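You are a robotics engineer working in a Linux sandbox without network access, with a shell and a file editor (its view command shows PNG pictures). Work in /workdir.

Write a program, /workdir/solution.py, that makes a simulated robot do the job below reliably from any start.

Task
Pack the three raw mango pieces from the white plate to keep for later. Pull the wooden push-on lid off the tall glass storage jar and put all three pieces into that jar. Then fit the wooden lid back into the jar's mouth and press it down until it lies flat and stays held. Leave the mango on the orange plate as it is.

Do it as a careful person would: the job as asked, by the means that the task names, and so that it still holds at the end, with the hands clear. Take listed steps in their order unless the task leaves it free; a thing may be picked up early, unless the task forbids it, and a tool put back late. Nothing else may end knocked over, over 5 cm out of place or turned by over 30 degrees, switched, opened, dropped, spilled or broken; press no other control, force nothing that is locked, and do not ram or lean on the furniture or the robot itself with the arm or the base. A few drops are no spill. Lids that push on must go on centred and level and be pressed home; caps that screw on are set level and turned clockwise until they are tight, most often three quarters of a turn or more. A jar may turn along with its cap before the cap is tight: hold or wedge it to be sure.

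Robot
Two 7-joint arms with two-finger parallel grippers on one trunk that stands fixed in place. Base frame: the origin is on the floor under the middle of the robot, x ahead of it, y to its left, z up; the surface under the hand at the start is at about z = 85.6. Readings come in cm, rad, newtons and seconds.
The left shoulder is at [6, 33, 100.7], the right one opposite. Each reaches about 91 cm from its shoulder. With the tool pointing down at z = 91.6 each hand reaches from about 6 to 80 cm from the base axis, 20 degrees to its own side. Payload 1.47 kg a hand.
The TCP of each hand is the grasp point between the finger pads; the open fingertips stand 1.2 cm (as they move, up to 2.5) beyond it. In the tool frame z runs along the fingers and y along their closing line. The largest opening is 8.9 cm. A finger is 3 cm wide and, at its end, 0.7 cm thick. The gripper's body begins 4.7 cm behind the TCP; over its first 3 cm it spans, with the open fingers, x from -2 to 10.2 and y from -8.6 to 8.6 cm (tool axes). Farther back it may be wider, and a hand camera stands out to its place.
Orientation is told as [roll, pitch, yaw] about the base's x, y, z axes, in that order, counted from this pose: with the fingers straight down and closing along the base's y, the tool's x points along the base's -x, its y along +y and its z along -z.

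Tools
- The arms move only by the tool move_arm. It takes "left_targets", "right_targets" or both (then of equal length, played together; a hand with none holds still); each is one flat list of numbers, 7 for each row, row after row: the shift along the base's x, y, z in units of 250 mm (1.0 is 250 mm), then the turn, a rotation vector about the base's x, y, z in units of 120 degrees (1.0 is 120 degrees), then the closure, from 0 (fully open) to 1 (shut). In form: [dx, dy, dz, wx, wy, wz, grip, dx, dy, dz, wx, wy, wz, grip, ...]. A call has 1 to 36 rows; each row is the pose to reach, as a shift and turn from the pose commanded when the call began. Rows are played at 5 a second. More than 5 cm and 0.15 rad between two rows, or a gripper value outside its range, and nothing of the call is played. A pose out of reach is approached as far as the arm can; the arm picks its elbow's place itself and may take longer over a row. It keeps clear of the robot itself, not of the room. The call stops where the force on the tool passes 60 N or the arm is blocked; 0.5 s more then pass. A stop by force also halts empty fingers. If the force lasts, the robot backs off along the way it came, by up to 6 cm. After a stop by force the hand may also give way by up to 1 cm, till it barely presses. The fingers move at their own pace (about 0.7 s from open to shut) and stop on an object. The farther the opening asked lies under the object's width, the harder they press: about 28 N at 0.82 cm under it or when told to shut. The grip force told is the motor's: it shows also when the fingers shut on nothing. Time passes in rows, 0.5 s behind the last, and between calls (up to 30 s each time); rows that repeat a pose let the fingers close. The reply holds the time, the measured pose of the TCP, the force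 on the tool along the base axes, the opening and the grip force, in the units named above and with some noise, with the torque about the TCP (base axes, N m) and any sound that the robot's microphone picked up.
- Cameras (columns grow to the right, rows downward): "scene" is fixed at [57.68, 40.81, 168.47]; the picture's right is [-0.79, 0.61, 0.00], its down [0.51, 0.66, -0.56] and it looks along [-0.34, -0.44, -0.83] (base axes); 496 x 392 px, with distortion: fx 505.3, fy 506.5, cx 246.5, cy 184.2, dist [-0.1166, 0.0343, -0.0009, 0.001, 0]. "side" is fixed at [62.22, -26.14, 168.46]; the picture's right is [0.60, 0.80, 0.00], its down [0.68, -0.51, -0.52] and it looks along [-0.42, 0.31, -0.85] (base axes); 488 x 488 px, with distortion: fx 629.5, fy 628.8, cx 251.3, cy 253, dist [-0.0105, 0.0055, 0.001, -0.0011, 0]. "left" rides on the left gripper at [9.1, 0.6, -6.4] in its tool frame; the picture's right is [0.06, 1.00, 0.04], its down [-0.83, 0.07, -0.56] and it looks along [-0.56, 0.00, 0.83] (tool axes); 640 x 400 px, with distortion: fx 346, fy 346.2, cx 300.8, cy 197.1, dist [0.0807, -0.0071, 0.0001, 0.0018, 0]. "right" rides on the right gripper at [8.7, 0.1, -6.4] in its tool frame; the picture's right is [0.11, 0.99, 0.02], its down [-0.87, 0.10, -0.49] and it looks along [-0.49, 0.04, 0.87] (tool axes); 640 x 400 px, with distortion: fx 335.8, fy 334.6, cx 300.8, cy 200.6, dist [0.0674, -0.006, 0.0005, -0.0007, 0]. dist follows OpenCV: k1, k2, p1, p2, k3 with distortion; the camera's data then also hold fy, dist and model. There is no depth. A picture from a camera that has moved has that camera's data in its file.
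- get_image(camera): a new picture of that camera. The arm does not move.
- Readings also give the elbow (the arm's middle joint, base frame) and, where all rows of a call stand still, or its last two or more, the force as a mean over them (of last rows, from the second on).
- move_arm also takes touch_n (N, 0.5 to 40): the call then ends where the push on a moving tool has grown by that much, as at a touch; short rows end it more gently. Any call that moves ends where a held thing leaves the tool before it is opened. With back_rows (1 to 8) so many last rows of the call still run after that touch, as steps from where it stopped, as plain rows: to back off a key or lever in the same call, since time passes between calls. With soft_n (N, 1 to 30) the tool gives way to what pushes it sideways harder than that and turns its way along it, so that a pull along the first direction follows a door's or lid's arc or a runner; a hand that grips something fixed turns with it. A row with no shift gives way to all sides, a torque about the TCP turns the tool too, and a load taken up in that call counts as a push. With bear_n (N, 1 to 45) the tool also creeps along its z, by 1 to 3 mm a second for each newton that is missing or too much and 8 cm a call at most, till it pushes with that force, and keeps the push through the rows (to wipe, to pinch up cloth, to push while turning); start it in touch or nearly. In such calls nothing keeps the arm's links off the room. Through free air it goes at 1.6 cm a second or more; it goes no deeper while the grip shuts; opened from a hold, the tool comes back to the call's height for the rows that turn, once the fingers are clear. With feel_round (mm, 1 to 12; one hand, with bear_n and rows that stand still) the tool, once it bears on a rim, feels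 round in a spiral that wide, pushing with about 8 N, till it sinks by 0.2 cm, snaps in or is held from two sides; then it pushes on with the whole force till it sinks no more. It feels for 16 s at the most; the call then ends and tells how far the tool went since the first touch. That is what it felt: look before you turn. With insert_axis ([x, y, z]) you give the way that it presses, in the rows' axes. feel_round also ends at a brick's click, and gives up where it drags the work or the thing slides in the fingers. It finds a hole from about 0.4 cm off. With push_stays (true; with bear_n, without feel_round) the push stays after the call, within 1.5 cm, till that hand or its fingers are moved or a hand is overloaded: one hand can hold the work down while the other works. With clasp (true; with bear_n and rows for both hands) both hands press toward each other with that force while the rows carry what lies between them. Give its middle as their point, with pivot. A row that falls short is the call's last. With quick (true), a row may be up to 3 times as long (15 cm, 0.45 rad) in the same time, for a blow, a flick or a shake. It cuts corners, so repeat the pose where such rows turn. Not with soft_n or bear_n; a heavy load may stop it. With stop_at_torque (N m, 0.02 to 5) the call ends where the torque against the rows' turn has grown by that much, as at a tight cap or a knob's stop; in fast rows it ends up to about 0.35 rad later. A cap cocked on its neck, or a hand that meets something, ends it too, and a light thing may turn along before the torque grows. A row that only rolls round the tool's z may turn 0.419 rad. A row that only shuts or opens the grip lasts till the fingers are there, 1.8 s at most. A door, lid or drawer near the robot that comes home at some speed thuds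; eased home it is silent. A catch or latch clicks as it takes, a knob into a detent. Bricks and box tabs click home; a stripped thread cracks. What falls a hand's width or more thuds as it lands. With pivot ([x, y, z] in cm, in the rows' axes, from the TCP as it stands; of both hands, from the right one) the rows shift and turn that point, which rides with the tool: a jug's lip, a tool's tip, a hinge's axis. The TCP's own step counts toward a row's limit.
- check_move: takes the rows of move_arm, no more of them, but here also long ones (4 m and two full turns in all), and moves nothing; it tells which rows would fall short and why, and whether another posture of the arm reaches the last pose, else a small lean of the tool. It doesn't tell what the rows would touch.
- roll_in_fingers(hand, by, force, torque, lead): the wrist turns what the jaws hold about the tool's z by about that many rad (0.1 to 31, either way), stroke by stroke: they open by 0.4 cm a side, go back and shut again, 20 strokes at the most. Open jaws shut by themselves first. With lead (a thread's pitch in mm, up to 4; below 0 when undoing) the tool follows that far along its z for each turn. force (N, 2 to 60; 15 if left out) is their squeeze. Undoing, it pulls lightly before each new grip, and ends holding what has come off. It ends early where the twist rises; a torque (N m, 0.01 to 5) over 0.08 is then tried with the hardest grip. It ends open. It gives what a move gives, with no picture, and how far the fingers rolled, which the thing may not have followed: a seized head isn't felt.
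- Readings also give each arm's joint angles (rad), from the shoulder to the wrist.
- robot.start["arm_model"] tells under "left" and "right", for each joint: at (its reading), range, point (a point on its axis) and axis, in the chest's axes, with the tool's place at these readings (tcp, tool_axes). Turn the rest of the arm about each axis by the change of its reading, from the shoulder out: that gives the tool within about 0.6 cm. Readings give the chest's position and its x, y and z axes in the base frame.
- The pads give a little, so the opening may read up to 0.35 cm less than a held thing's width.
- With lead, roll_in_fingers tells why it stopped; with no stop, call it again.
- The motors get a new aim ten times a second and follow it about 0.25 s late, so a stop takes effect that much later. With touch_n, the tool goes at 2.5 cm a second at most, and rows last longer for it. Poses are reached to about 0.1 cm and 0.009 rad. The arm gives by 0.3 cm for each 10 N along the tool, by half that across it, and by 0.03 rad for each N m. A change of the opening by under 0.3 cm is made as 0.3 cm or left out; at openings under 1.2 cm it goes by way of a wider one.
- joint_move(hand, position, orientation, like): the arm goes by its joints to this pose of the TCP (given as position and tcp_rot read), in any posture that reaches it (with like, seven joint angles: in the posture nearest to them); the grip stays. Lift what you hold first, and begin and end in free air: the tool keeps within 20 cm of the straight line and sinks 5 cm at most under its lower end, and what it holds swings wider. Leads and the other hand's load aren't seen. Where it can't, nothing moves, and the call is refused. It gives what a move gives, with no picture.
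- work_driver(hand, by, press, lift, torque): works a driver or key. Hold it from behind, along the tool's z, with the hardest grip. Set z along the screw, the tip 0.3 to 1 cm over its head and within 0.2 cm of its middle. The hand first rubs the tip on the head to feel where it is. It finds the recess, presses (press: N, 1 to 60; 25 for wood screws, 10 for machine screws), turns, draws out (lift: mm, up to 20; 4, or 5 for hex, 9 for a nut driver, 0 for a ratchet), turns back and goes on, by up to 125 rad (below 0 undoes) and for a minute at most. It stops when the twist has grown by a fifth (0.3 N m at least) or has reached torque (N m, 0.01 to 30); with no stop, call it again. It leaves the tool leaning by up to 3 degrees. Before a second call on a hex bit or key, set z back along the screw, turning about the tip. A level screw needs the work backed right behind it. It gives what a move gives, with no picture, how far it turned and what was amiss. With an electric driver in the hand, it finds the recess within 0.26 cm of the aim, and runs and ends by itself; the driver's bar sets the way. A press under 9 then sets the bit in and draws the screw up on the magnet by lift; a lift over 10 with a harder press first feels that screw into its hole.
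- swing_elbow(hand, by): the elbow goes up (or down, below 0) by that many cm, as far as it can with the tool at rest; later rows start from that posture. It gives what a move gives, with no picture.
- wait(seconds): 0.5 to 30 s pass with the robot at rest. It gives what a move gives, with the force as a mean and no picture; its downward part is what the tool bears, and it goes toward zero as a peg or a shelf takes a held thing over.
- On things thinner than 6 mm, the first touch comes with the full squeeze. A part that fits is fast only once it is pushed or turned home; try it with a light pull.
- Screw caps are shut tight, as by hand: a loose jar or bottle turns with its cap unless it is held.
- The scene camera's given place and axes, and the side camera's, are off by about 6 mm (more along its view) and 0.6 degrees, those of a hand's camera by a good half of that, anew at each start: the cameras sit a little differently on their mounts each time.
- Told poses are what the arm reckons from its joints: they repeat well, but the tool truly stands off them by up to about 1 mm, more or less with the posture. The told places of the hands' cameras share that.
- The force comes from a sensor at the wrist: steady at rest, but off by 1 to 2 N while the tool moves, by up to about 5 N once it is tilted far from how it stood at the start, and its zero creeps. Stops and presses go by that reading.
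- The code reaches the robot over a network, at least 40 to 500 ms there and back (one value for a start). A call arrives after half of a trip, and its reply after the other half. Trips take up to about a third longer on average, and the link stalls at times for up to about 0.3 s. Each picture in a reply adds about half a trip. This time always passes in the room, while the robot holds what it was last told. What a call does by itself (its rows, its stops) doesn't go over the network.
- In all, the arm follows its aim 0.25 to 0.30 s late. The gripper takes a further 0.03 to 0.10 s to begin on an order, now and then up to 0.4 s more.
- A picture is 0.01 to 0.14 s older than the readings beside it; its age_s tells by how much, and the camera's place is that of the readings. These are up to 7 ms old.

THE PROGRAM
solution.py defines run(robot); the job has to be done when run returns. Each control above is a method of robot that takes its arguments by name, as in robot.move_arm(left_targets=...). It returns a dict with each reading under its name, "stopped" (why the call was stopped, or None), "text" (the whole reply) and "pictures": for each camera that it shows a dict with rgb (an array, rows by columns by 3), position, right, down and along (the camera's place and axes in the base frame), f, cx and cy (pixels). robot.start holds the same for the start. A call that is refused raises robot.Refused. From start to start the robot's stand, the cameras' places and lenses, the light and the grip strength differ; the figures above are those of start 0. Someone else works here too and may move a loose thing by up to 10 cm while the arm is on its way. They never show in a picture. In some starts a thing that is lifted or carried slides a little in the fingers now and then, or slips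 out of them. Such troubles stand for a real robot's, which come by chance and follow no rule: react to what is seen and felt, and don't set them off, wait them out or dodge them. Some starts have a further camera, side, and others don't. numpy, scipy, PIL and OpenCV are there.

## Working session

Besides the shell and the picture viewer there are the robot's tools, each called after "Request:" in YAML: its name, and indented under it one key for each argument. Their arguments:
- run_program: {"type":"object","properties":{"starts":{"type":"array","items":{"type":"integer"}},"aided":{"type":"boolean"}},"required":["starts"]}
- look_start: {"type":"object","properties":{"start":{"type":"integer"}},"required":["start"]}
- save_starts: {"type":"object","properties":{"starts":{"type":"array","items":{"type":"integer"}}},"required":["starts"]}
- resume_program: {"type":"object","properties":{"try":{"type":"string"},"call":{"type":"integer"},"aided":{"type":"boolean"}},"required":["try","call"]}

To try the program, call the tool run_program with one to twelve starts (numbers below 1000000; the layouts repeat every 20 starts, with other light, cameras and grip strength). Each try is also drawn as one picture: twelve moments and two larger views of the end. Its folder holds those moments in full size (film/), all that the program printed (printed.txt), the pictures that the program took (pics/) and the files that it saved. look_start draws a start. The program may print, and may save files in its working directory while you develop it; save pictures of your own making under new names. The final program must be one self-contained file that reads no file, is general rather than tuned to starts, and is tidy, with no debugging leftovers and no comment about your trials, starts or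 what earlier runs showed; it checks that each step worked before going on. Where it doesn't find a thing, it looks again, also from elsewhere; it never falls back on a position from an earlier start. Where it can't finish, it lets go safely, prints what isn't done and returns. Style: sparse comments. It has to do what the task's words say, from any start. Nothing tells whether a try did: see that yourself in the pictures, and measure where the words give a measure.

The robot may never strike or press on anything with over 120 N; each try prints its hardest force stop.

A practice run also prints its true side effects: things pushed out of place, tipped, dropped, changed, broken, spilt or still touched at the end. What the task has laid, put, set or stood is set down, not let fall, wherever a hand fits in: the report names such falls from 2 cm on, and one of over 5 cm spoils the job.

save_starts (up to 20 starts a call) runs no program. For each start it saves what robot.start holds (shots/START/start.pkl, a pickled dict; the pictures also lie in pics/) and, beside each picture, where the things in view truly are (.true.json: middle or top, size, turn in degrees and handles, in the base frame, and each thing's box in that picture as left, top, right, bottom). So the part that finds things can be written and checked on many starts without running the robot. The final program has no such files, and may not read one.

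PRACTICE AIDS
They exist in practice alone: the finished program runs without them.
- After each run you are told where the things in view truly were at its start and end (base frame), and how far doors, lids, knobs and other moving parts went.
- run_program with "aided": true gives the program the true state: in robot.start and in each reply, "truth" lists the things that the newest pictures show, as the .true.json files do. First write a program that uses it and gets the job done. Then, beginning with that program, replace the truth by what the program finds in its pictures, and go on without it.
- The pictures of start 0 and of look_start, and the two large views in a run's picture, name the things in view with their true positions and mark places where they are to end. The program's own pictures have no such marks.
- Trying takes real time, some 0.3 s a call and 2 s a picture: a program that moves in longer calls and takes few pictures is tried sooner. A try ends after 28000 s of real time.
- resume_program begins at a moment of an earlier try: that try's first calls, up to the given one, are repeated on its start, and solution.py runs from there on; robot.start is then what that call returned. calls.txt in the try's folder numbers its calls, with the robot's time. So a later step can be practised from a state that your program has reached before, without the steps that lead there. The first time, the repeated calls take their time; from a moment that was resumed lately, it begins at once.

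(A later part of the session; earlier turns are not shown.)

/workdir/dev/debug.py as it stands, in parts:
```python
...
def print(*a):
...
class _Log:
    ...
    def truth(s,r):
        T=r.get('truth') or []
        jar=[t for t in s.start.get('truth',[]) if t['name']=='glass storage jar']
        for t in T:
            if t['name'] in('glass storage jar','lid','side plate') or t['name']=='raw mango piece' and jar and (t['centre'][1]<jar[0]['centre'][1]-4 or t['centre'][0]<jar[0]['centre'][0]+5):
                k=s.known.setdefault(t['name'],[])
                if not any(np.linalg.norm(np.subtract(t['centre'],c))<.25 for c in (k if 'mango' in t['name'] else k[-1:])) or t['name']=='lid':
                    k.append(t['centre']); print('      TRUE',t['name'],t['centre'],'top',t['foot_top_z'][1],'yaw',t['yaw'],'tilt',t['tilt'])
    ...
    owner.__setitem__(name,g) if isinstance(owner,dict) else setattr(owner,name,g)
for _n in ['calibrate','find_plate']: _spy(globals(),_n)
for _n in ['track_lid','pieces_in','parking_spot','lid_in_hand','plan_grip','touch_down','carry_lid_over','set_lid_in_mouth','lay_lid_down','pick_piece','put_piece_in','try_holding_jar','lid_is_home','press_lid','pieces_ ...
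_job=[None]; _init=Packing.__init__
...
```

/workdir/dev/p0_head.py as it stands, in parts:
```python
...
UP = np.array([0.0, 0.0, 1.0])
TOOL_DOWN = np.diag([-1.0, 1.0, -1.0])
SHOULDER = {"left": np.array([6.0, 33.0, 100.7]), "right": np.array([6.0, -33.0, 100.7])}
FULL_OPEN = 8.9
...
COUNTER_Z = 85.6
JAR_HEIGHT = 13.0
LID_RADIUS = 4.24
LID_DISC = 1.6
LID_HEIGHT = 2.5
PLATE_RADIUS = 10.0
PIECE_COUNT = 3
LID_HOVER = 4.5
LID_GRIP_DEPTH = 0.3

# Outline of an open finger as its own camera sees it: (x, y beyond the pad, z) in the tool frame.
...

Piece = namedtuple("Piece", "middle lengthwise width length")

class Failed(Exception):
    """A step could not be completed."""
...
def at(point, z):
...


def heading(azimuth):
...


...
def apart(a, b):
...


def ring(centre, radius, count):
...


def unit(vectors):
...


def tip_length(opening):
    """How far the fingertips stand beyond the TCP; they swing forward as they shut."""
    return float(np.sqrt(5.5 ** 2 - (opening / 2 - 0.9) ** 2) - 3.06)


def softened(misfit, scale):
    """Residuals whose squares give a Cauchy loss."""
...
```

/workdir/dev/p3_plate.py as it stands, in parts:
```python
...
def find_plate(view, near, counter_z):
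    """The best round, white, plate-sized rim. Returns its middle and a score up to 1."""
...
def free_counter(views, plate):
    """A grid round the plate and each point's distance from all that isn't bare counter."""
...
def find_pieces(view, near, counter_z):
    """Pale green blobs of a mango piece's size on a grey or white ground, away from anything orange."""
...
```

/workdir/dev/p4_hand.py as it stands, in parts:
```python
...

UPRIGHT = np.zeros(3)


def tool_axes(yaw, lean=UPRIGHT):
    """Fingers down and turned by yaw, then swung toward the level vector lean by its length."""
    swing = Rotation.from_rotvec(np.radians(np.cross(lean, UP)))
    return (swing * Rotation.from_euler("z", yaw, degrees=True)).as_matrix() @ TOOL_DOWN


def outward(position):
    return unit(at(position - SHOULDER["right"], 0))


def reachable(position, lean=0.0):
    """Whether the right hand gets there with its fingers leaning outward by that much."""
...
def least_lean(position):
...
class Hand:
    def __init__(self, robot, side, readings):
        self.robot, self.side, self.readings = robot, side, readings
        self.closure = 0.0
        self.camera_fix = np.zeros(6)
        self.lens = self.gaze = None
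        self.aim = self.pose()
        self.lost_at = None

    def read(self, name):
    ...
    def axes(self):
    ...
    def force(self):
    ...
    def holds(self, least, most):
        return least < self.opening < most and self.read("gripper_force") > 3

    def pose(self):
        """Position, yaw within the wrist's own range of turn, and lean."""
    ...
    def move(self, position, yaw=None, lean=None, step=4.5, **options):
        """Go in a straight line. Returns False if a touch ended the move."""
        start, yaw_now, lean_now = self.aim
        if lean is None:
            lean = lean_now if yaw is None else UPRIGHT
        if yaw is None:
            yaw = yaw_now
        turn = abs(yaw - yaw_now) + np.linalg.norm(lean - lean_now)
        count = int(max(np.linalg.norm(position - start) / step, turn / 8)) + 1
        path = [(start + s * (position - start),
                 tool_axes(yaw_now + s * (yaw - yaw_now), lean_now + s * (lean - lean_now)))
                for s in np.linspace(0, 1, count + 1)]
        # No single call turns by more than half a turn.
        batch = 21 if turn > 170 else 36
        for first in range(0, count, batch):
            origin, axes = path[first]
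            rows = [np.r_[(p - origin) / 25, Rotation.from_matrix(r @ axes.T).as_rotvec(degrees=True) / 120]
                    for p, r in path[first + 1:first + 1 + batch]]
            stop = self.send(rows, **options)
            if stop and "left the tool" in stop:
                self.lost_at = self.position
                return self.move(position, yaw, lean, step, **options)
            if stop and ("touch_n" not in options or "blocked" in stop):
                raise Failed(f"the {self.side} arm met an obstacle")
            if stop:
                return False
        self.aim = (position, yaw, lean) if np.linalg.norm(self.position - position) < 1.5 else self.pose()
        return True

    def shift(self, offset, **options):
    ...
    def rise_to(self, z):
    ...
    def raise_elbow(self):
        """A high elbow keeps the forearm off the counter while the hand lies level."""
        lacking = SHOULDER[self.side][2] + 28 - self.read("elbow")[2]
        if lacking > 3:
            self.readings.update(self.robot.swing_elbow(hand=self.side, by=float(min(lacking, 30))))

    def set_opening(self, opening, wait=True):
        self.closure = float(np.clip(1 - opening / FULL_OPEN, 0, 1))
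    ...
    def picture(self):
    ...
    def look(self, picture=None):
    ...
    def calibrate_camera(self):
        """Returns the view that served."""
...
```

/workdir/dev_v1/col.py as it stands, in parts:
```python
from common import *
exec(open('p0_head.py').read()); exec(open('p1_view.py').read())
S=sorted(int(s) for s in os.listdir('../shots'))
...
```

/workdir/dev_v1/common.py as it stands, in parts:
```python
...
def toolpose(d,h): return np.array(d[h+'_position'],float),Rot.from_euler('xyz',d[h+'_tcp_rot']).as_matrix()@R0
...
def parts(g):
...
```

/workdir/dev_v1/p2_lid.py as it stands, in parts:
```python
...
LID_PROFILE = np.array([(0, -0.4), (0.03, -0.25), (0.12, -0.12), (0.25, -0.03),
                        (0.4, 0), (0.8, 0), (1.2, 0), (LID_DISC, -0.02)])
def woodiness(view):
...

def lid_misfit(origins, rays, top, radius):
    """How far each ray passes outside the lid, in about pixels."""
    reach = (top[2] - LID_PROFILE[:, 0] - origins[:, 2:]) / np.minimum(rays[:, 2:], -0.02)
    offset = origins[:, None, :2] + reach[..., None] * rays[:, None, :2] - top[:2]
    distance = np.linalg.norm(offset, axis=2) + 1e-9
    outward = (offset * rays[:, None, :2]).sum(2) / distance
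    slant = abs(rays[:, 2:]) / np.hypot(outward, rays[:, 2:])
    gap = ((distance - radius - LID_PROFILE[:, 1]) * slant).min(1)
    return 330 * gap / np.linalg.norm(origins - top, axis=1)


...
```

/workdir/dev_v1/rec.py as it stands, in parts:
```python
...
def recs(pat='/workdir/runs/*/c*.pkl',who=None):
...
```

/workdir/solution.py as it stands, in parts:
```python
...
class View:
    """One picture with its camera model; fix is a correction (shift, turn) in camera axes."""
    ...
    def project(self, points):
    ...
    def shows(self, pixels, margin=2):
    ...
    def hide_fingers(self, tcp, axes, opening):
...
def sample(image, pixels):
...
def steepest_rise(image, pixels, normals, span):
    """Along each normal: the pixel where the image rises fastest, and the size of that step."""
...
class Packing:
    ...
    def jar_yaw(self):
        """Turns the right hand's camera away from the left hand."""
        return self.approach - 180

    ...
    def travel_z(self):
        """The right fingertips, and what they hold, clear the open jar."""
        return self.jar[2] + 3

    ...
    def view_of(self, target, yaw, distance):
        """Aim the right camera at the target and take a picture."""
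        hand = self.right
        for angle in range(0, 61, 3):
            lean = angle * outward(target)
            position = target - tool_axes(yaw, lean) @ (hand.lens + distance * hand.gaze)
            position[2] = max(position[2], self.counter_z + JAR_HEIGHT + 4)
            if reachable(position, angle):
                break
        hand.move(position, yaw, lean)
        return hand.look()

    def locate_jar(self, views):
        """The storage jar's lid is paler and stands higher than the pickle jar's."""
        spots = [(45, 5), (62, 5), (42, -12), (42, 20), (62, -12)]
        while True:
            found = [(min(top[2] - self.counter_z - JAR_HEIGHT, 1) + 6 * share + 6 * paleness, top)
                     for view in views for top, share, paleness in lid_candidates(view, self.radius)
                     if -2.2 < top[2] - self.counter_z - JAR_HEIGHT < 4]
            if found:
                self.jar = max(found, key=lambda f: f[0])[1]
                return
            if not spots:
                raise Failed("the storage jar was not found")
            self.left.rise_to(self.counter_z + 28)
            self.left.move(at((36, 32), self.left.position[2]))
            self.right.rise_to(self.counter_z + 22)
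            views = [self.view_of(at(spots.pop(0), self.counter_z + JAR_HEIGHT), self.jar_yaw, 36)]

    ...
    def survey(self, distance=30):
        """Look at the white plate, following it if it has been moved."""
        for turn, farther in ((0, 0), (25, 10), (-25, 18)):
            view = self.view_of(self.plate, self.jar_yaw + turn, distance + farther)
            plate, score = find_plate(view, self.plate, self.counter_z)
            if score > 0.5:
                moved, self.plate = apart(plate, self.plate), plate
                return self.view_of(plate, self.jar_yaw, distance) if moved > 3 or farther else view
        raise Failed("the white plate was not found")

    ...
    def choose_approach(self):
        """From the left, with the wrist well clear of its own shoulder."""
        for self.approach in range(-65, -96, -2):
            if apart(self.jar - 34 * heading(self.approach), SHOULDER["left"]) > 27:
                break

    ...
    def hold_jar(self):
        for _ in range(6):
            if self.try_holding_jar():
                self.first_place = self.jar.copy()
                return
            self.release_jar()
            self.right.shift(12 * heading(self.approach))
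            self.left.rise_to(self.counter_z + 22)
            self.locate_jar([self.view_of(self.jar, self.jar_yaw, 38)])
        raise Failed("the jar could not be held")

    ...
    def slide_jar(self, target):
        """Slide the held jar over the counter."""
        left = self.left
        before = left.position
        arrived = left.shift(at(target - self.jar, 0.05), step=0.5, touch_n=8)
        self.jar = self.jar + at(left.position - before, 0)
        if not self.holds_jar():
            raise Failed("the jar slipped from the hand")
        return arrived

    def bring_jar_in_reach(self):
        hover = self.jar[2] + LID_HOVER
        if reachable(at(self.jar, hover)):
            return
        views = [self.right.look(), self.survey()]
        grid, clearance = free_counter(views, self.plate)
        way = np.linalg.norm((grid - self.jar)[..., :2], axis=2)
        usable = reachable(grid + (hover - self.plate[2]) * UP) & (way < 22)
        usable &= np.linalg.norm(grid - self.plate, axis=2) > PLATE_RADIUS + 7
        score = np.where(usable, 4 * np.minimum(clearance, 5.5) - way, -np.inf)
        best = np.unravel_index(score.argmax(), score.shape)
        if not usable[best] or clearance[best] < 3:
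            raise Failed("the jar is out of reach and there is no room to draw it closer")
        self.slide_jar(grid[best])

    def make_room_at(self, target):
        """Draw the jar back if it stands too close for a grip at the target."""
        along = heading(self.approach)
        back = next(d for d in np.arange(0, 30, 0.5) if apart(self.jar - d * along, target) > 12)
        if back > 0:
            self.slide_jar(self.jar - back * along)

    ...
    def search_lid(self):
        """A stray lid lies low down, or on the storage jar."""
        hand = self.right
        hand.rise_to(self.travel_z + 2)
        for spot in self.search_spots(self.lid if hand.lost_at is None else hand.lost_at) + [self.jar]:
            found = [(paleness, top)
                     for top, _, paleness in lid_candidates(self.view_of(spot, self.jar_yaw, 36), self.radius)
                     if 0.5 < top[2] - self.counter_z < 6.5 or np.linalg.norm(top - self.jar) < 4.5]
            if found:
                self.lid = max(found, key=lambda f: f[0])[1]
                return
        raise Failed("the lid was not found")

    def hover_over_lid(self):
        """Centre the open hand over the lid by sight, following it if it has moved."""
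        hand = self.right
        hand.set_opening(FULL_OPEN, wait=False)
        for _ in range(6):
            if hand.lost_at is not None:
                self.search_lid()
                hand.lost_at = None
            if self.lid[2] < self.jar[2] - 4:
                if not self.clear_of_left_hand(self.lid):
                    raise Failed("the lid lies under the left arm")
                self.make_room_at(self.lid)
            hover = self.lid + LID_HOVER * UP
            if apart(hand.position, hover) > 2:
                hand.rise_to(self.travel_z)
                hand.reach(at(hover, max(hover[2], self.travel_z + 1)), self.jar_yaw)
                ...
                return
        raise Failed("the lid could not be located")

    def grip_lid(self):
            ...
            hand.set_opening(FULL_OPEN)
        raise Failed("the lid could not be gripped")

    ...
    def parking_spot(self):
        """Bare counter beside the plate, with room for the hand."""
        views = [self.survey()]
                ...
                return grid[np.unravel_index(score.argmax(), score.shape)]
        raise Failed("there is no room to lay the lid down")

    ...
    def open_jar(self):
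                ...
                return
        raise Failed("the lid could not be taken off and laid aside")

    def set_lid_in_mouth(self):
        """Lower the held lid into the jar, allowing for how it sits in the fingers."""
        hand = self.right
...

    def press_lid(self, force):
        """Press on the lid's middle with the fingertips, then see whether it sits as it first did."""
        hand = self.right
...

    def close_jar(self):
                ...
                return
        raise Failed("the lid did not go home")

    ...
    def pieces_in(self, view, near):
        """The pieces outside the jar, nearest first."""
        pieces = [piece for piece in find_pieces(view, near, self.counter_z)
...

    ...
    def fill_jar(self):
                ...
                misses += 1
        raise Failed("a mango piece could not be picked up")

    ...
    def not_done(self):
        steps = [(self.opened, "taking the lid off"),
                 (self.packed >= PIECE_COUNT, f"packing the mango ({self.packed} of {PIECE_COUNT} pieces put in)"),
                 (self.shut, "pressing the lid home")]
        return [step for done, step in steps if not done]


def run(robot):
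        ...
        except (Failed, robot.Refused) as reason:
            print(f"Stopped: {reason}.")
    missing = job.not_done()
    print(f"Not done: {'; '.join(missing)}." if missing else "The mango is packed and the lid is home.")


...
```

View /tmp/a.png

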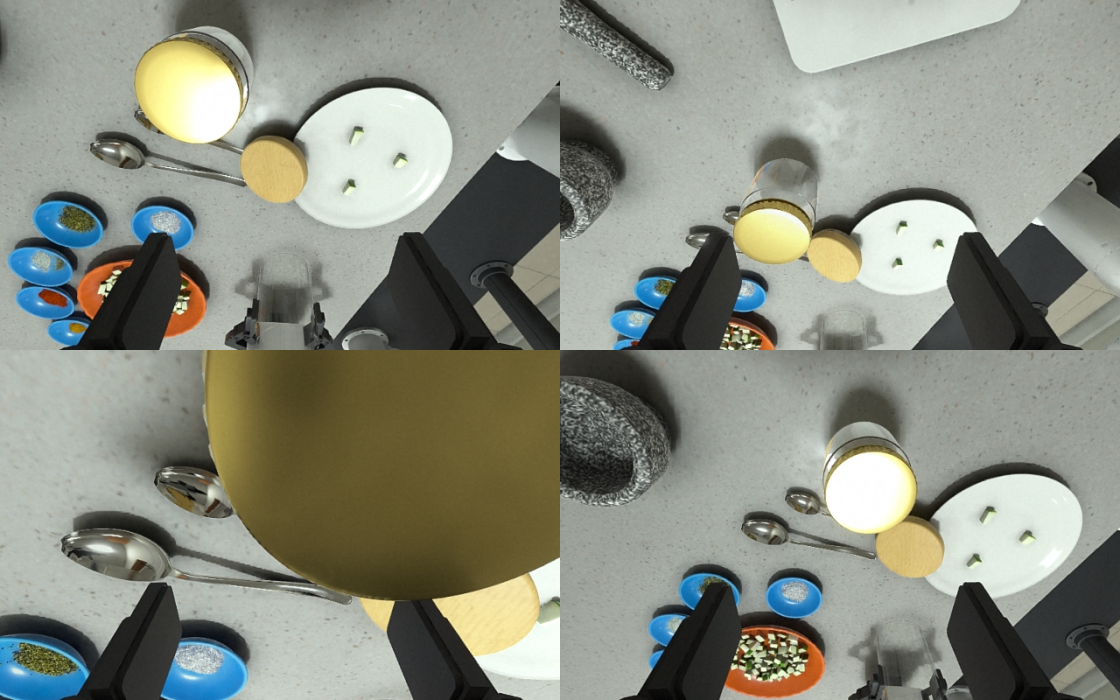

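```bash
cd /workdir/dev && python3 - <<'E'
s=open('p0_head.py').read()
s=s.replace('TOOL_DOWN =','UPRIGHT = np.zeros(3)\nTOOL_DOWN =')
s=s.replace('Piece = namedtuple','Lid = namedtuple("Lid", "top radius lean share", defaults=(UPRIGHT, 0.0))\nPiece = namedtuple')
s=s.replace('LID_GRIP_DEPTH = 0.3\n','')
s=s.replace('''def tip_length''','''def swing(lean):
    """The turn that swings a plumb line toward the level vector lean, by its length."""
    return Rotation.from_rotvec(np.radians([lean[1], -lean[0], 0])).as_matrix()


def tip_length''')
open('p0_head.py','w').write(s)

s=open('p2_lid.py').read()
a=s.index('def lid_misfit')
s=s[:a]+'''def lid_misfit(origins, rays, lid):
    """How far each ray passes outside the lid, in about pixels."""
    turn = swing(lid.lean)
    origins, rays = (origins - lid.top) @ turn, rays @ turn
    reach = -(LID_PROFILE[:, 0] + origins[:, 2:]) / np.minimum(rays[:, 2:], -0.02)
    offset = origins[:, None, :2] + reach[..., None] * rays[:, None, :2]
    distance = np.linalg.norm(offset, axis=2) + 1e-9
    outward = (offset * rays[:, None, :2]).sum(2) / distance
    slant = abs(rays[:, 2:]) / np.hypot(outward, rays[:, 2:])
    gap = ((distance - lid.radius - LID_PROFILE[:, 1]) * slant).min(1)
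    return 330 * gap / np.linalg.norm(origins, axis=1)


def lid_edges(view, wood, lid, span):
    """Rays to the wood's edge near where the lid should show, and how much of it is in view."""
    circles = np.vstack([ring(-depth * UP, lid.radius + less, 60) for depth, less in LID_PROFILE])
    outline = view.project(lid.top + circles @ swing(lid.lean).T)
    hull = cv2.convexHull(outline.astype(np.float32))[:, 0].astype(float)
    hull = np.vstack([hull, hull[:1]])
    length = np.r_[0, np.linalg.norm(np.diff(hull, axis=0), axis=1).cumsum()]
    places = np.linspace(0, length[-1], 100, endpoint=False)
    pixels = np.c_[np.interp(places, length, hull[:, 0]), np.interp(places, length, hull[:, 1])]
    inward = unit(np.roll(pixels, -1, 0) - np.roll(pixels, 1, 0) + 1e-9)[:, ::-1] * [-1, 1]
    usable = view.shows(pixels, 4)
    if unit(view.position - lid.top)[2] < 0.5:
        # Seen from low down, the plug shows under the disc.
        usable &= inward[:, 1] > -0.4
    found, step = steepest_rise(wood, pixels, inward, span)
    return view.rays(found[usable & (step > 0.06)]), usable.sum()


def fit_lid(views, guess, spans, free_radius=False, free_lean=False):
    """Fit the lid's outline in the views; its share tells how much of the outline fits."""
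    def varied(change):
        return Lid(guess.top + change[:3], guess.radius + free_radius * change[3] / 5,
                   guess.lean + free_lean * 10 * at(change[4:], 0))

    woods = [woodiness(view) for view in views]
    change = np.zeros(6)
    for span in spans:
        edges = [lid_edges(view, wood, varied(change), span) for view, wood in zip(views, woods)]
        rays = np.vstack([e[0] for e in edges])
        origins = np.vstack([np.tile(view.position, (len(e[0]), 1)) for view, e in zip(views, edges)])
        if len(rays) < 20:
            return guess._replace(share=0.0)
        change = least_squares(lambda c: np.r_[softened(lid_misfit(origins, rays, varied(c)), span / 4), c[3:]],
                               change, max_nfev=25).x
    lid = varied(change)
    close = abs(lid_misfit(origins, rays, lid)) < 1.8
    return lid._replace(share=close.sum() / max(sum(e[1] for e in edges), 55 * len(views)))


def lid_candidates(view, radius, may_lean=False):
    """Wood-coloured discs of the lid's shape, each with its brightness against the picture's."""
    wood = woodiness(view)
    bright = view.rgb.mean(2)
    compass = ring(np.zeros(3), 1, 48)[:, :2]
    result = []
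    for level in (0.2, 0.36):
        mask = cv2.morphologyEx((wood > level).astype(np.uint8), cv2.MORPH_CLOSE, np.ones((3, 3)))
        depth = cv2.distanceTransform(np.pad(mask, 1), cv2.DIST_L2, 5)[1:-1, 1:-1].copy()
        for _ in range(8):
            _, size, _, seed = cv2.minMaxLoc(depth)
            if size < 10:
                break
            cv2.circle(depth, seed, int(1.5 * size), 0, -1)
            if any(np.linalg.norm(view.project(lid.top) - seed) < size for lid, _ in result):
                continue
            lines = np.array(seed) + np.arange(0, 3 * size)[:, None] * compass[:, None]
            lengths = (sample(mask.astype(np.float32), lines) < 0.5).argmax(1)
            border = lines[np.arange(len(lines)), lengths]
            usable = (lengths > 0) & view.shows(border)
            if usable.sum() < 20:
                continue
            rays = view.rays(border[usable])
            origins = np.tile(view.position, (len(rays), 1))
            spread = np.percentile(np.linalg.norm(rays - view.rays(seed), axis=1), 60)
            rough = least_squares(lambda top: softened(lid_misfit(origins, rays, Lid(top, radius)), 2),
                                  view.position + view.rays(seed) * radius / spread + 0.7 * UP, max_nfev=25)
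            if np.median(abs(rough.fun)) > 2.2:
                continue
            lid = fit_lid([view], Lid(rough.x, radius), (8, 5, 3), free_lean=may_lean)
            if lid.share > 0.65:
                patch = sample(bright, np.array(seed) + 0.6 * size * compass)
                result.append((lid, np.median(patch) / np.percentile(bright, 75)))
    return sorted(result, key=lambda candidate: -candidate[1])

'''
open('p2_lid.py','w').write(s)

s=open('p4_hand.py').read()
s=s.replace('UPRIGHT = np.zeros(3)\n\n\n','')
a=s.index('    """Fingers down and turned'); b=s.index('def outward')
s=s[:a]+'''    """Fingers down and turned by yaw, then swung by lean."""
    return swing(lean) @ Rotation.from_euler("z", yaw, degrees=True).as_matrix() @ TOOL_DOWN


'''+s[b:]
s=s.replace('        self.lost_at = None\n','').replace('                self.lost_at = self.position\n','')
s=s.replace('''by=float(min(lacking, 30))))
''','''by=float(min(lacking, 30))))
            self.aim = self.pose()
''')
open('p4_hand.py','w').write(s)
E
cat > p5_job.py <<'E'

# ---------------------------------------------------------------- the job

class Packing:
    def __init__(self, robot):
        readings = dict(robot.start)
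        self.left = Hand(robot, "left", readings)
        self.right = Hand(robot, "right", readings)
        self.jar = None  # middle of the lid's top with the jar shut
        self.first_place = None
        self.radius = LID_RADIUS
        self.counter_z = COUNTER_Z
        self.approach = -70.0  # azimuth in which the left hand points at the jar
        self.plate = None
        self.lid = None  # as last seen; None while it has to be looked for
        self.opened = False
        self.packed = 0
        self.shut = False

    @property
    def jar_yaw(self):
        """Turns the right hand's camera away from the left hand."""
        return self.approach - 180

    @property
    def travel_z(self):
        """The right fingertips, and what they hold, clear the open jar."""
        return self.jar[2] + 3.2

    def do(self):
        views = [hand.calibrate_camera() for hand in (self.left, self.right)]
        self.locate_jar(views)
        self.plate = max((find_plate(view, self.jar, self.counter_z) for view in views), key=lambda p: p[1])[0]
        self.hold_jar()
        self.bring_jar_in_reach()
        self.open_jar()
        self.fill_jar()
        self.close_jar()

    # ------------------------------------------------------------ looking

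    def view_of(self, target, distance, turn=0):
        """Aim the right camera at the target and take a picture."""
        hand, yaw = self.right, self.jar_yaw + turn
        lowest = self.counter_z + JAR_HEIGHT + 4
        for angle in range(0, 61, 3):
            lean = angle * outward(target)
            position = target - tool_axes(yaw, lean) @ (hand.lens + distance * hand.gaze)
            position[2] = max(position[2], lowest)
            if reachable(position, angle):
                break
        hand.rise_to(lowest - 3)
        hand.move(position, yaw, lean)
        return hand.look()

    def look_around(self, distance):
        """Views along the way between jar and plate and beyond, each with the spot it shows."""
        along = heading(self.approach)
        for turn in (0, -45, 45):
            for spot in (self.plate, at(self.jar, self.counter_z) + 4 * along, self.plate + 16 * along):
                yield self.view_of(spot, distance, turn), spot

    def locate_jar(self, views):
        """The storage jar's lid is paler and stands higher than the pickle jar's."""
        spots = [(45, 5), (62, 5), (42, -12), (42, 20), (62, -12)]
        height = self.counter_z + JAR_HEIGHT
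        while True:
            found = [(min(lid.top[2] - height, 1) + 6 * lid.share + 6 * paleness, lid.top)
                     for view in views for lid, paleness in lid_candidates(view, self.radius)
                     if -2.2 < lid.top[2] - height < 4]
            if found:
                self.jar = max(found, key=lambda f: f[0])[1]
                return
            if not spots:
                raise Failed("the storage jar was not found")
            self.left.rise_to(self.counter_z + 28)
            self.left.move(at((40, 32), self.left.position[2]))
            views = [self.view_of(at(spots.pop(0), height), 36)]

    def track_lid(self, views, guess, tolerance=1.5):
        """The lid at about the guessed height, even if it has been moved; None if it isn't seen."""
        def guesses():
            yield guess
            for view in views:
                yield from (lid for lid, _ in lid_candidates(view, self.radius))

        for start in guesses():
            lid = fit_lid(views, start, (14, 6, 3, 3), free_radius=len(views) > 1, free_lean=start.lean.any())
            if lid.share > 0.65 and abs(lid.top[2] - guess.top[2]) < tolerance:
                return lid
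        return None

    def survey(self):
        """Look at the white plate, following it if it has been moved."""
        for distance, turn in ((30, 0), (40, 25), (48, -25), (55, 0)):
            view = self.view_of(self.plate if distance < 50 else at(self.jar, self.counter_z), distance, turn)
            plate, score = find_plate(view, self.plate, self.counter_z)
            if score > 0.5:
                moved, self.plate = apart(plate, self.plate), plate
                return self.view_of(plate, 30) if moved > 3 or distance > 30 else view
        raise Failed("the white plate was not found")

    # ------------------------------------------------------------ the jar

    def holds_jar(self):
        return self.left.holds(2 * self.radius - 0.7, FULL_OPEN)

    def choose_approach(self):
        """From the left, with the wrist well clear of its own shoulder."""
        self.approach = next((azimuth for azimuth in range(-65, -95, -2)
                              if apart(self.jar - 34 * heading(azimuth), SHOULDER["left"]) > 27), -95)

    def beside_jar(self, gap, depth=5.5, **options):
        along = heading(self.approach)
        self.left.raise_elbow()
        return self.left.move(self.jar - gap * along - depth * UP, self.approach + 180, 90 * along, **options)

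    def jar_stayed(self, views):
        """Measure the jar anew; False if it is gone or has moved far."""
        lid = self.track_lid(views, Lid(self.jar, self.radius), 2.5)
        if lid is None:
            return False
        if abs(lid.radius - self.radius) > 0.06:
            self.radius = lid.radius
        moved, self.jar = apart(lid.top, self.jar), lid.top
        self.counter_z = lid.top[2] - JAR_HEIGHT * self.radius / LID_RADIUS
        return moved < 2.5

    def hold_jar(self):
        for _ in range(6):
            if self.try_holding_jar():
                self.first_place = self.jar
                return
            self.release_jar()
            self.right.shift(12 * heading(self.approach))
            self.left.rise_to(self.counter_z + 22)
            self.locate_jar([self.view_of(self.jar, 38)])
        raise Failed("the jar could not be held")

    def try_holding_jar(self):
        left, right = self.left, self.right
        self.choose_approach()
        along = heading(self.approach)
        if left.axes[2, 2] < -0.7:
            left.move(self.jar - 18 * along + 16 * UP, self.approach + 180)
        left.move(self.jar - 11 * along + 9 * UP, self.approach + 180, 90 * along)
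        if abs(right.aim[1] - self.jar_yaw) > 60:
            right.move(np.minimum(self.jar + [-4, -22, 14], [50, 0, np.inf]), self.jar_yaw)
        if not self.jar_stayed([self.view_of(self.jar, 25)]):
            return False
        if not all(self.beside_jar(10, depth, step=0.5, touch_n=10) for depth in (-1, 5.5)):
            return False
        if not self.jar_stayed([left.look(), right.look()]) or not self.beside_jar(6, step=0.5, touch_n=6):
            return False
        lid = self.track_lid([right.look()], Lid(self.jar, self.radius))
        if lid is None or apart(lid.top, self.jar) > 0.6 or not self.beside_jar(0.25, step=0.5, touch_n=6):
            return False
        left.set_opening(0)
        return self.holds_jar()

    def release_jar(self):
        left = self.left
        if left.closure > 0:
            left.set_opening(FULL_OPEN)
        gap = apart(left.position, self.jar)
        if gap < 9 and left.position[2] < self.jar[2] + 4:
            left.shift((gap - 10) * heading(self.approach), step=1.5)

    def slide_jar(self, target):
        """Slide the held jar over the counter."""
        left = self.left
        before = left.position
        left.shift(at(target - self.jar, 0.05), step=0.5, touch_n=8)
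        self.jar = self.jar + at(left.position - before, 0)
        if not self.holds_jar():
            raise Failed("the jar slipped from the hand")

    def bring_jar_in_reach(self):
        hover = self.jar[2] + LID_HOVER
        if reachable(at(self.jar, hover)):
            return
        views = [self.right.look(), self.survey()]
        grid, clearance = free_counter(views, self.plate)
        way = np.linalg.norm((grid - self.jar)[..., :2], axis=2)
        usable = reachable(grid + (hover - self.plate[2]) * UP) & (way < 24)
        usable &= np.linalg.norm(grid - self.plate, axis=2) > PLATE_RADIUS + 7
        score = np.where(usable, 4 * np.minimum(clearance, 5.5) - way, -np.inf)
        best = np.unravel_index(score.argmax(), score.shape)
        if not usable[best] or clearance[best] < 3:
            raise Failed("the jar is out of reach and there is no room to draw it closer")
        self.slide_jar(grid[best])

    def make_room_at(self, target):
        """Draw the jar back if it stands too close for a grip at the target."""
        along = heading(self.approach)
        back = next(way for way in np.arange(0, 30, 0.5) if apart(self.jar - way * along, target) > 12)
        if back > 0:
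            self.slide_jar(self.jar - back * along)

    def clear_of_left_hand(self, target):
        offset = target - self.jar
        return offset @ heading(self.approach) > -1 or abs(offset @ heading(self.approach + 90)) > 18

    # ------------------------------------------------------------ the lid

    def holds_lid(self):
        return self.right.holds(2 * self.radius - 0.8, FULL_OPEN)

    def on_jar(self, lid):
        return np.linalg.norm(lid.top - self.jar) < 4.5

    def search_lid(self):
        """A stray lid lies low down or on the storage jar, perhaps aslant; three views must agree."""
        def plausible(lid):
            return lid.share > 0.65 and (0.5 < lid.top[2] - self.counter_z < 6.5 or self.on_jar(lid))

        for view, _ in self.look_around(36):
            for lid, _ in lid_candidates(view, self.radius, may_lean=True):
                if not plausible(lid):
                    continue
                views = [view] + [self.view_of(lid.top, 25, turn) for turn in (45, -45)]
                lid = fit_lid(views, Lid(lid.top, self.radius), (24, 14, 6, 3), free_lean=True)
                if plausible(lid):
                    return lid if np.linalg.norm(lid.lean) > 4 else lid._replace(lean=UPRIGHT)
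        raise Failed("the lid was not found")

    def over_lid(self, height, yaw, nudge=0, **options):
        """Bring the TCP to that height on the lid's axis."""
        lean = self.lid.lean
        place = self.lid.top + height * swing(lean)[:, 2] + nudge
        return self.right.move(place, yaw, lean if lean.any() else least_lean(place), **options)

    def hover_over_lid(self, yaw):
        """Centre the open hand over the lid, following it if it has moved. False if the way is barred."""
        hand = self.right
        hand.set_opening(FULL_OPEN, wait=False)
        for _ in range(5):
            self.lid = self.lid or self.search_lid()
            if not self.on_jar(self.lid):
                if not self.clear_of_left_hand(self.lid.top):
                    raise Failed("the lid lies under the left arm")
                self.make_room_at(self.lid.top)
            if apart(hand.position, self.lid.top) > 2 or abs(hand.aim[1] - yaw) > 5:
                hand.rise_to(self.travel_z)
                self.over_lid(max(LID_HOVER, self.travel_z + 2 - self.lid.top[2]), yaw)
            if not self.over_lid(LID_HOVER, yaw, step=0.5, touch_n=5):
                return False
            guess, self.lid = self.lid, self.track_lid([hand.look()], self.lid)
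            if self.lid and np.linalg.norm(self.lid.top - guess.top) < 0.8:
                return True
        raise Failed("the lid could not be located")

    def grip_lid(self):
        hand = self.right
        turns, nudge = [0, -55, 55, 100], np.zeros(3)
        for _ in range(8):
            yaw = self.jar_yaw + turns[0]
            if self.hover_over_lid(yaw) and self.over_lid(1.9, yaw, nudge, step=0.5, touch_n=4):
                # On the jar, the fingertips must end above the glass.
                self.over_lid(-0.3 if self.on_jar(self.lid) else -0.65, yaw, nudge, step=0.3, touch_n=4)
                if hand.position[2] < self.lid.top[2] + 0.45:
                    hand.set_opening(0)
                    if self.holds_lid():
                        return
                    hand.set_opening(FULL_OPEN)
                elif np.linalg.norm(nudge) < 0.2:
                    # A fingertip has landed on the lid; the torque tells which.
                    across = hand.axes[:, 1]
                    nudge = nudge + 0.15 * across * np.sign(np.cross(UP, hand.read("moment")) @ across)
                    continue
            turns, nudge = turns[1:] + turns[:1], np.zeros(3)
        raise Failed("the lid could not be gripped")

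    def lid_in_hand(self):
        """Where the held lid's top is, from the TCP; it may have slid toward the fingertips."""
        hand = self.right
        view = hand.look()
        fits = [fit_lid([view], Lid(hand.position + height * UP, self.radius), (16, 8, 4, 3)) for height in (0.4, -0.8)]
        lid = max(fits, key=lambda fit: fit.share)
        return lid.top - hand.position if lid.share > 0.5 else 0.4 * UP

    def carry_lid_over(self, target):
        """Grip the lid, draw it straight up and take it over the target. False if that fails."""
        hand = self.right
        self.grip_lid()
        if not self.opened:
            self.jar = at(hand.position + self.lid_in_hand(), self.lid.top[2])
        grip = hand.position
        hand.shift(3.5 * UP, step=0.5, touch_n=45)
        if hand.force[2] < -10:
            hand.move(grip, step=0.3, touch_n=40)
            hand.set_opening(FULL_OPEN)
        if not self.holds_lid():
            return False
        self.opened, self.lid = True, None
        hand.rise_to(self.travel_z)
        hand.reach(at(target, self.travel_z), self.jar_yaw)
        return self.holds_lid()

    def parking_spot(self):
        """Bare counter beside the plate, with room for the hand."""
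        views = [self.survey()]
        for side in (-90, -130, -50):
            views.append(self.view_of(self.plate + 17 * heading(side), 34))
            grid, clearance = free_counter(views, self.plate)
            from_jar = (grid - self.jar)[..., :2]
            usable = reachable(grid + 9 * UP) & (from_jar @ heading(self.approach)[:2] > 14) & (clearance > 6)
            usable &= np.linalg.norm((grid - SHOULDER["right"])[..., :2], axis=2) > 24
            if usable.any():
                score = np.where(usable, 12 * np.minimum(clearance, 8) - np.linalg.norm(from_jar, axis=2), -np.inf)
                return grid[np.unravel_index(score.argmax(), score.shape)]
        raise Failed("there is no room to lay the lid down")

    def lay_lid_down(self, spot):
        hand = self.right
        hand.reach(spot + (LID_HEIGHT + 6) * UP, self.jar_yaw)
        hand.reach(spot + (LID_HEIGHT - 1.5) * UP, self.jar_yaw, step=0.4, touch_n=3)
        if self.holds_lid():
            self.lid = Lid(spot + LID_HEIGHT * UP, self.radius)
            hand.set_opening(FULL_OPEN)
        hand.rise_to(self.travel_z)
        return self.lid is not None

    def open_jar(self):
        spot = self.parking_spot()
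        self.lid = Lid(self.jar, self.radius)
        for _ in range(6):
            if self.carry_lid_over(spot) and self.lay_lid_down(spot):
                return
        raise Failed("the lid could not be taken off and laid aside")

    def set_lid_in_mouth(self):
        """Lower the held lid into the jar, allowing for how it sits in the fingers."""
        hand = self.right
        seat = self.jar - self.lid_in_hand()
        if not self.holds_lid():
            return False
        hand.move(seat + 1.4 * UP, self.jar_yaw, step=0.4, touch_n=6)
        hand.move(seat - 0.9 * UP, self.jar_yaw, step=0.2, touch_n=10)
        hand.set_opening(FULL_OPEN)
        self.lid = Lid(self.jar, self.radius)
        return self.hover_over_lid(self.jar_yaw) and np.linalg.norm(self.lid.top - self.jar) < 1.2

    def press_lid(self, force):
        """Press on the lid's middle with the fingertips, then see whether it sits as it first did."""
        hand = self.right
        hand.set_opening(3, wait=False)
        hand.move(self.jar + LID_HOVER * UP, self.jar_yaw)
        hand.move(self.jar + 0.3 * UP, self.jar_yaw, step=0.2, touch_n=force)
        hand.move(self.jar + LID_HOVER * UP, self.jar_yaw, step=1)
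        self.lid = Lid(self.jar, self.radius)
        if not self.hover_over_lid(self.jar_yaw) or self.lid.lean.any():
            return False
        return apart(self.lid.top, self.jar) < 0.4 and self.lid.top[2] - self.jar[2] < 0.12

    def close_jar(self):
        for _ in range(6):
            if self.carry_lid_over(self.jar) and self.set_lid_in_mouth():
                self.shut = self.press_lid(25) or self.press_lid(40)
            if self.shut:
                return
        raise Failed("the lid did not go home")

    # ------------------------------------------------------------ the pieces

    def holds_piece(self):
        return self.right.holds(0.55, 3)

    def pieces_in(self, view, near):
        """The pieces outside the jar, nearest first."""
        pieces = [piece for piece in find_pieces(view, near, self.counter_z)
                  if apart(piece.middle, self.jar) > self.radius + 0.3 and self.clear_of_left_hand(piece.middle)]
        return sorted(pieces, key=lambda piece: apart(piece.middle, near))

    def loose_pieces(self):
        """The pieces on the white plate or, if some are missing, those that have strayed from it."""
        self.right.set_opening(FULL_OPEN, wait=False)
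        view = self.survey()
        pieces = [piece for piece in self.pieces_in(view, self.plate) if apart(piece.middle, self.plate) < PLATE_RADIUS]
        if pieces or self.packed >= PIECE_COUNT:
            return pieces
        return next(filter(None, (self.pieces_in(view, spot) for view, spot in self.look_around(27))), [])

    def fill_jar(self):
        misses = 0
        while misses < 12:
            pieces = self.loose_pieces()
            if not pieces:
                return
            pieces.insert(0, pieces.pop(misses % len(pieces)))
            if self.pick_piece(pieces, twist=(0, 0, 0, 30, -30)[misses % 5]) and self.put_piece_in():
                self.packed += 1
            else:
                misses += 1
        if self.packed < PIECE_COUNT:
            raise Failed("a mango piece could not be picked up")

    def pick_piece(self, pieces, twist):
        """Pick up the first of the pieces, after closer looks from above and from the grip's place."""
        hand = self.right
        self.make_room_at(pieces[0].middle)
        slant = np.arcsin(-hand.gaze[0]) - np.radians(16)
        aside = hand.lens[0] - (self.travel_z - self.counter_z - hand.lens[2]) * np.tan(slant)
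        hand.reach(at(pieces[0].middle + aside * heading(self.jar_yaw), self.travel_z), self.jar_yaw)
        grip = None
        for _ in range(4):
            seen = self.pieces_in(hand.look(), pieces[0].middle)
            moved = apart(seen[0].middle, pieces[0].middle) if seen else np.inf
            if grip and moved < 0.6:
                self.grip_piece(*grip)
            if grip and not 0.6 <= moved < 2.5:
                break
            if moved < 2.5:
                pieces = seen
            grip = place, yaw, opening = plan_grip(pieces[0], pieces[1:], twist)
            hand.set_opening(opening, wait=False)
            hand.rise_to(self.travel_z - 1)
            hand.reach(at(place, self.travel_z - 1), yaw)
            if not hand.reach(at(place, self.counter_z + 7), yaw, step=0.5, touch_n=5):
                break
        hand.rise_to(self.travel_z - 1)
        return self.holds_piece()

    def grip_piece(self, place, yaw, opening):
        """Feel for the ground beside the piece, then shut in small steps till it is just held."""
        hand = self.right
        tip = tip_length(hand.opening)
        hand.reach(at(place, self.counter_z + tip - 0.6), yaw, step=0.3, touch_n=2.5)
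        ground = np.interp(apart(place, self.plate) / PLATE_RADIUS, [0.42, 0.75, 1.25, 1.35], [0.65, 2, 2, 0.3])
        landed_on_top = hand.position[2] - tip - self.counter_z > ground + 0.65
        hand.shift(0.3 * UP)
        if landed_on_top:
            return
        for width in np.arange(opening - 1, 0.5, -0.32):
            hand.set_opening(width)
            if hand.read("gripper_force") > 6 or hand.force[2] > 5:
                break
        if not self.holds_piece():
            hand.set_opening(opening)
        hand.shift(2 * UP, step=0.7)

    def put_piece_in(self):
        """Let the piece go as deep in the jar as the hand fits. False if it is lost on the way."""
        hand = self.right
        gate = at(self.jar + 10 * unit(at(hand.position - self.jar, 0)), self.travel_z)
        rim = self.jar - LID_DISC * UP
        for waypoint in (gate, at(self.jar, self.travel_z)):
            hand.reach(waypoint, self.jar_yaw)
            if not self.holds_piece():
                return False
        if not hand.move(rim - 3 * UP, self.jar_yaw, step=0.4, touch_n=3):
            hand.shift(0.4 * UP)
        if hand.position[2] > rim[2] + 1.5:
            raise Failed("the fingers did not go into the jar")
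        hand.set_opening(max(hand.opening, 1) + 0.45)
        hand.move(rim + 1.5 * UP, self.jar_yaw, step=2)
        hand.set_opening(3.2)
        hand.rise_to(self.travel_z + 1)
        return True

    # ------------------------------------------------------------ the end

    def withdraw_right(self):
        """Set down whatever the hand still holds, and take it clear."""
        hand = self.right
        if hand.holds(0.5, FULL_OPEN):
            hand.move(at(hand.position, self.counter_z), step=0.4, touch_n=3)
            hand.set_opening(hand.opening + 0.6)
        if self.jar is not None:
            hand.rise_to(self.travel_z + 1)
            if apart(hand.position, self.jar) < 12:
                hand.shift(16 * heading(self.approach - 40) + 3 * UP)

    def withdraw_left(self):
        """Leave the jar where it stood, and take the hand clear."""
        if self.holds_jar() and apart(self.jar, self.first_place) > 1.5:
            self.slide_jar(self.first_place)
        if self.jar is not None:
            self.release_jar()
            self.left.rise_to(self.counter_z + 22)

    def not_done(self):
        steps = [(self.opened, "taking the lid off"),
                 (self.packed >= PIECE_COUNT, f"packing the mango ({self.packed} of {PIECE_COUNT} pieces put in)"),
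                 (self.shut, "pressing the lid home")]
        return [step for done, step in steps if not done]


def run(robot):
    job = Packing(robot)
    for stage in (job.do, job.withdraw_right, job.withdraw_left):
        try:
            stage()
        except (Failed, robot.Refused) as reason:
            print(f"Stopped: {reason}.")
    missing = job.not_done()
    print(f"Not done: {'; '.join(missing)}." if missing else "The mango is packed and the lid is home.")
E
cat >> p3_plate.py <<'E'


def plan_grip(piece, others, twist):
    """Place, yaw and opening that take the piece across its width and spare its neighbours."""
    spines = [other.middle + part * other.length * heading(other.lengthwise)
              for other in others for part in (-0.25, 0, 0.25)]
    plans = []
    for turn, slide, play in product(range(-90, 90, 15), (0, -0.5, 0.5, -1, 1), (2.4, 1.2)):
        yaw = (piece.lengthwise + twist + turn + 330) % 180 - 330
        place = piece.middle + slide * heading(yaw)
        opening = play + max(piece.width, piece.length * abs(np.sin(np.radians(turn + twist))), 1)
        in_the_way = sum(abs((point - place) @ heading(yaw)) < 2.1
                         and abs((point - place) @ heading(yaw + 90)) < opening / 2 + 1.5 for point in spines)
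        plans.append((5 * in_the_way + abs(turn) / 25 + abs(slide) - play / 2, place, yaw, opening))
    return min(plans, key=lambda plan: plan[0])[1:]

E
sed -i "s/for _n in \['calibrate','find_plate'\]/for _n in ['calibrate','find_plate','plan_grip']/; s/'lid_in_hand','plan_grip','touch_down',/'lid_in_hand','search_lid','hover_over_lid',/" debug.py; sed -i "s/'touch_down'/'grip_piece'/" sm.py
sed -i "s/ or t\['name'\]=='lid':/:/" debug.py
./build.sh dbg; python3 -m pyflakes ../solution.py 2>/dev/null | head; cat > t4.py <<'E'
from rec import *
parts(globals())
def mk(d):
    v=View(d['pic'],d['fix']); v.hide_fingers(*toolpose(d['read'],'right'),d['read']['right_width']); return v
R=[d for d in recs('/workdir/runs/009_start14/c*.pkl') if int(d['name'][-3:])>130][:9]
for d in R:
    t0=time.time(); C=lid_candidates(mk(d),4.24,True); print(d['name'],round(time.time()-t0,1),[(l.top-[0,0,d['cz']],l.lean[:2],round(float(l.share),2)) for l,p in C])
print(fit_lid([mk(R[i]) for i in(0,1,3)],Lid(np.array([46.6,-22,90]),4.24),(24,14,6,3),free_lean=True))
l=fit_lid([mk(R[i]) for i in(0,1,4)],Lid(np.array([46.6,-22,90]),4.24),(24,14,6,3),free_lean=True); print(l)
print(fit_lid([mk(R[4])],l,(14,6,3,3),free_lean=True))
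for d in recs(who=['held_lid','lid_in_hand']):
    v=mk(d); tcp=np.array(d['read']['right_position']); L=[t for t in d['truth'] if t['name']=='lid'][0]
    f=[fit_lid([v],Lid(tcp+h*UP,4.24),(16,8,4,3)) for h in(.4,-.8)]; l=max(f,key=lambda l:l.share); e=l.top-at(L['centre'],L['foot_top_z'][1])
    if l.share<.7 or abs(e).max()>.17: print(d['name'],e,[round(float(x.share),2) for x in f])
E
python3 t4.py
```

```text
1160 ../solution.py
009s14:132 0.7 [(array([ 55.68, -30.21,   9.2 ]), array([-0.06,  0.06]), 0.91), (array([ 47.06, -21.85,   3.83]), array([-25.6,  -4.8]), 0.95), (array([ 98.05,  38.99, -40.49]), array([-4.71, -6.91]), 0.92)]
009s14:134 0.3 [(array([ 55.77, -25.21,   6.22]), array([-1.13, -9.13]), 0.73), (array([ 55.99, -27.66,   8.6 ]), array([ -2.4 , -14.49]), 0.8), (array([ 47.12, -21.97,   3.89]), array([-25.62,  -5.96]), 0.8)]
009s14:137 0.5 [(array([ 90.38,  36.7 , -22.3 ]), array([-12.03, -17.08]), 0.89), (array([ 89.71,  34.77, -21.24]), array([-11.47, -17.48]), 0.91), (array([ 84.79,  23.96, -15.3 ]), array([-10.84, -22.6 ]), 0.87)]
009s14:140 0.1 [(array([ 47.02, -21.86,   3.8 ]), array([-24.99,  -3.74]), 0.88)]
009s14:143 0.4 [(array([ 46.99, -21.78,   3.81]), array([-24.52,  -5.98]), 0.99), (array([ 67.21, -24.32, -30.31]), array([-50.21,  21.74]), 0.78)]
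009s14:146 0.7 [(array([ 64.8 , -20.78, -44.8 ]), array([ 11.12, -63.57]), 0.85), (array([ 47.06, -21.9 ,   3.86]), array([-25.47,  -5.4 ]), 0.95), (array([ 96.76,  42.04, -41.81]), array([-3.65, -5.69]), 0.95)]
009s14:148 0.3 [(array([ 55.53, -25.9 ,   7.03]), array([ -1.25, -11.14]), 0.82), (array([ 55.5 , -25.74,   6.88]), array([ -1.13, -10.79]), 0.74), (array([ 47.33, -22.57,   4.34]), array([-26.03,  -6.79]), 0.74)]
009s14:150 0.2 []
009s14:152 0.2 [(array([ 47.02, -21.81,   3.76]), array([-24.49,  -5.23]), 0.91), (array([ 56.37, -29.62,   9.04]), array([ 0.46, -1.39]), 0.98)]
Lid(top=array([ 47.05, -21.83,  89.39]), radius=np.float64(4.24), lean=array([-25.8 ,  -4.85,   0.  ]), share=np.float64(0.8833333333333333))
Lid(top=array([ 47.01, -21.78,  89.41]), radius=np.float64(4.24), lean=array([-24.76,  -5.99,   0.  ]), share=np.float64(0.92))
Lid(top=array([ 46.99, -21.78,  89.42]), radius=np.float64(4.24), lean=array([-24.54,  -6.  ,   0.  ]), share=np.float64(0.99))
006s13:024 [-0.01  0.05  0.2 ] [0.67, 0.67]
006s13:100 [0.01 0.09 0.09] [0.69, 0.69]
006s5:113 [-0.01  0.07 -0.  ] [0.69, 0.69]
007s12:024 [-0.05  0.17  0.08] [0.97, 0.97]
007s12:120 [-0.1   0.17  0.1 ] [0.94, 0.94]
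```

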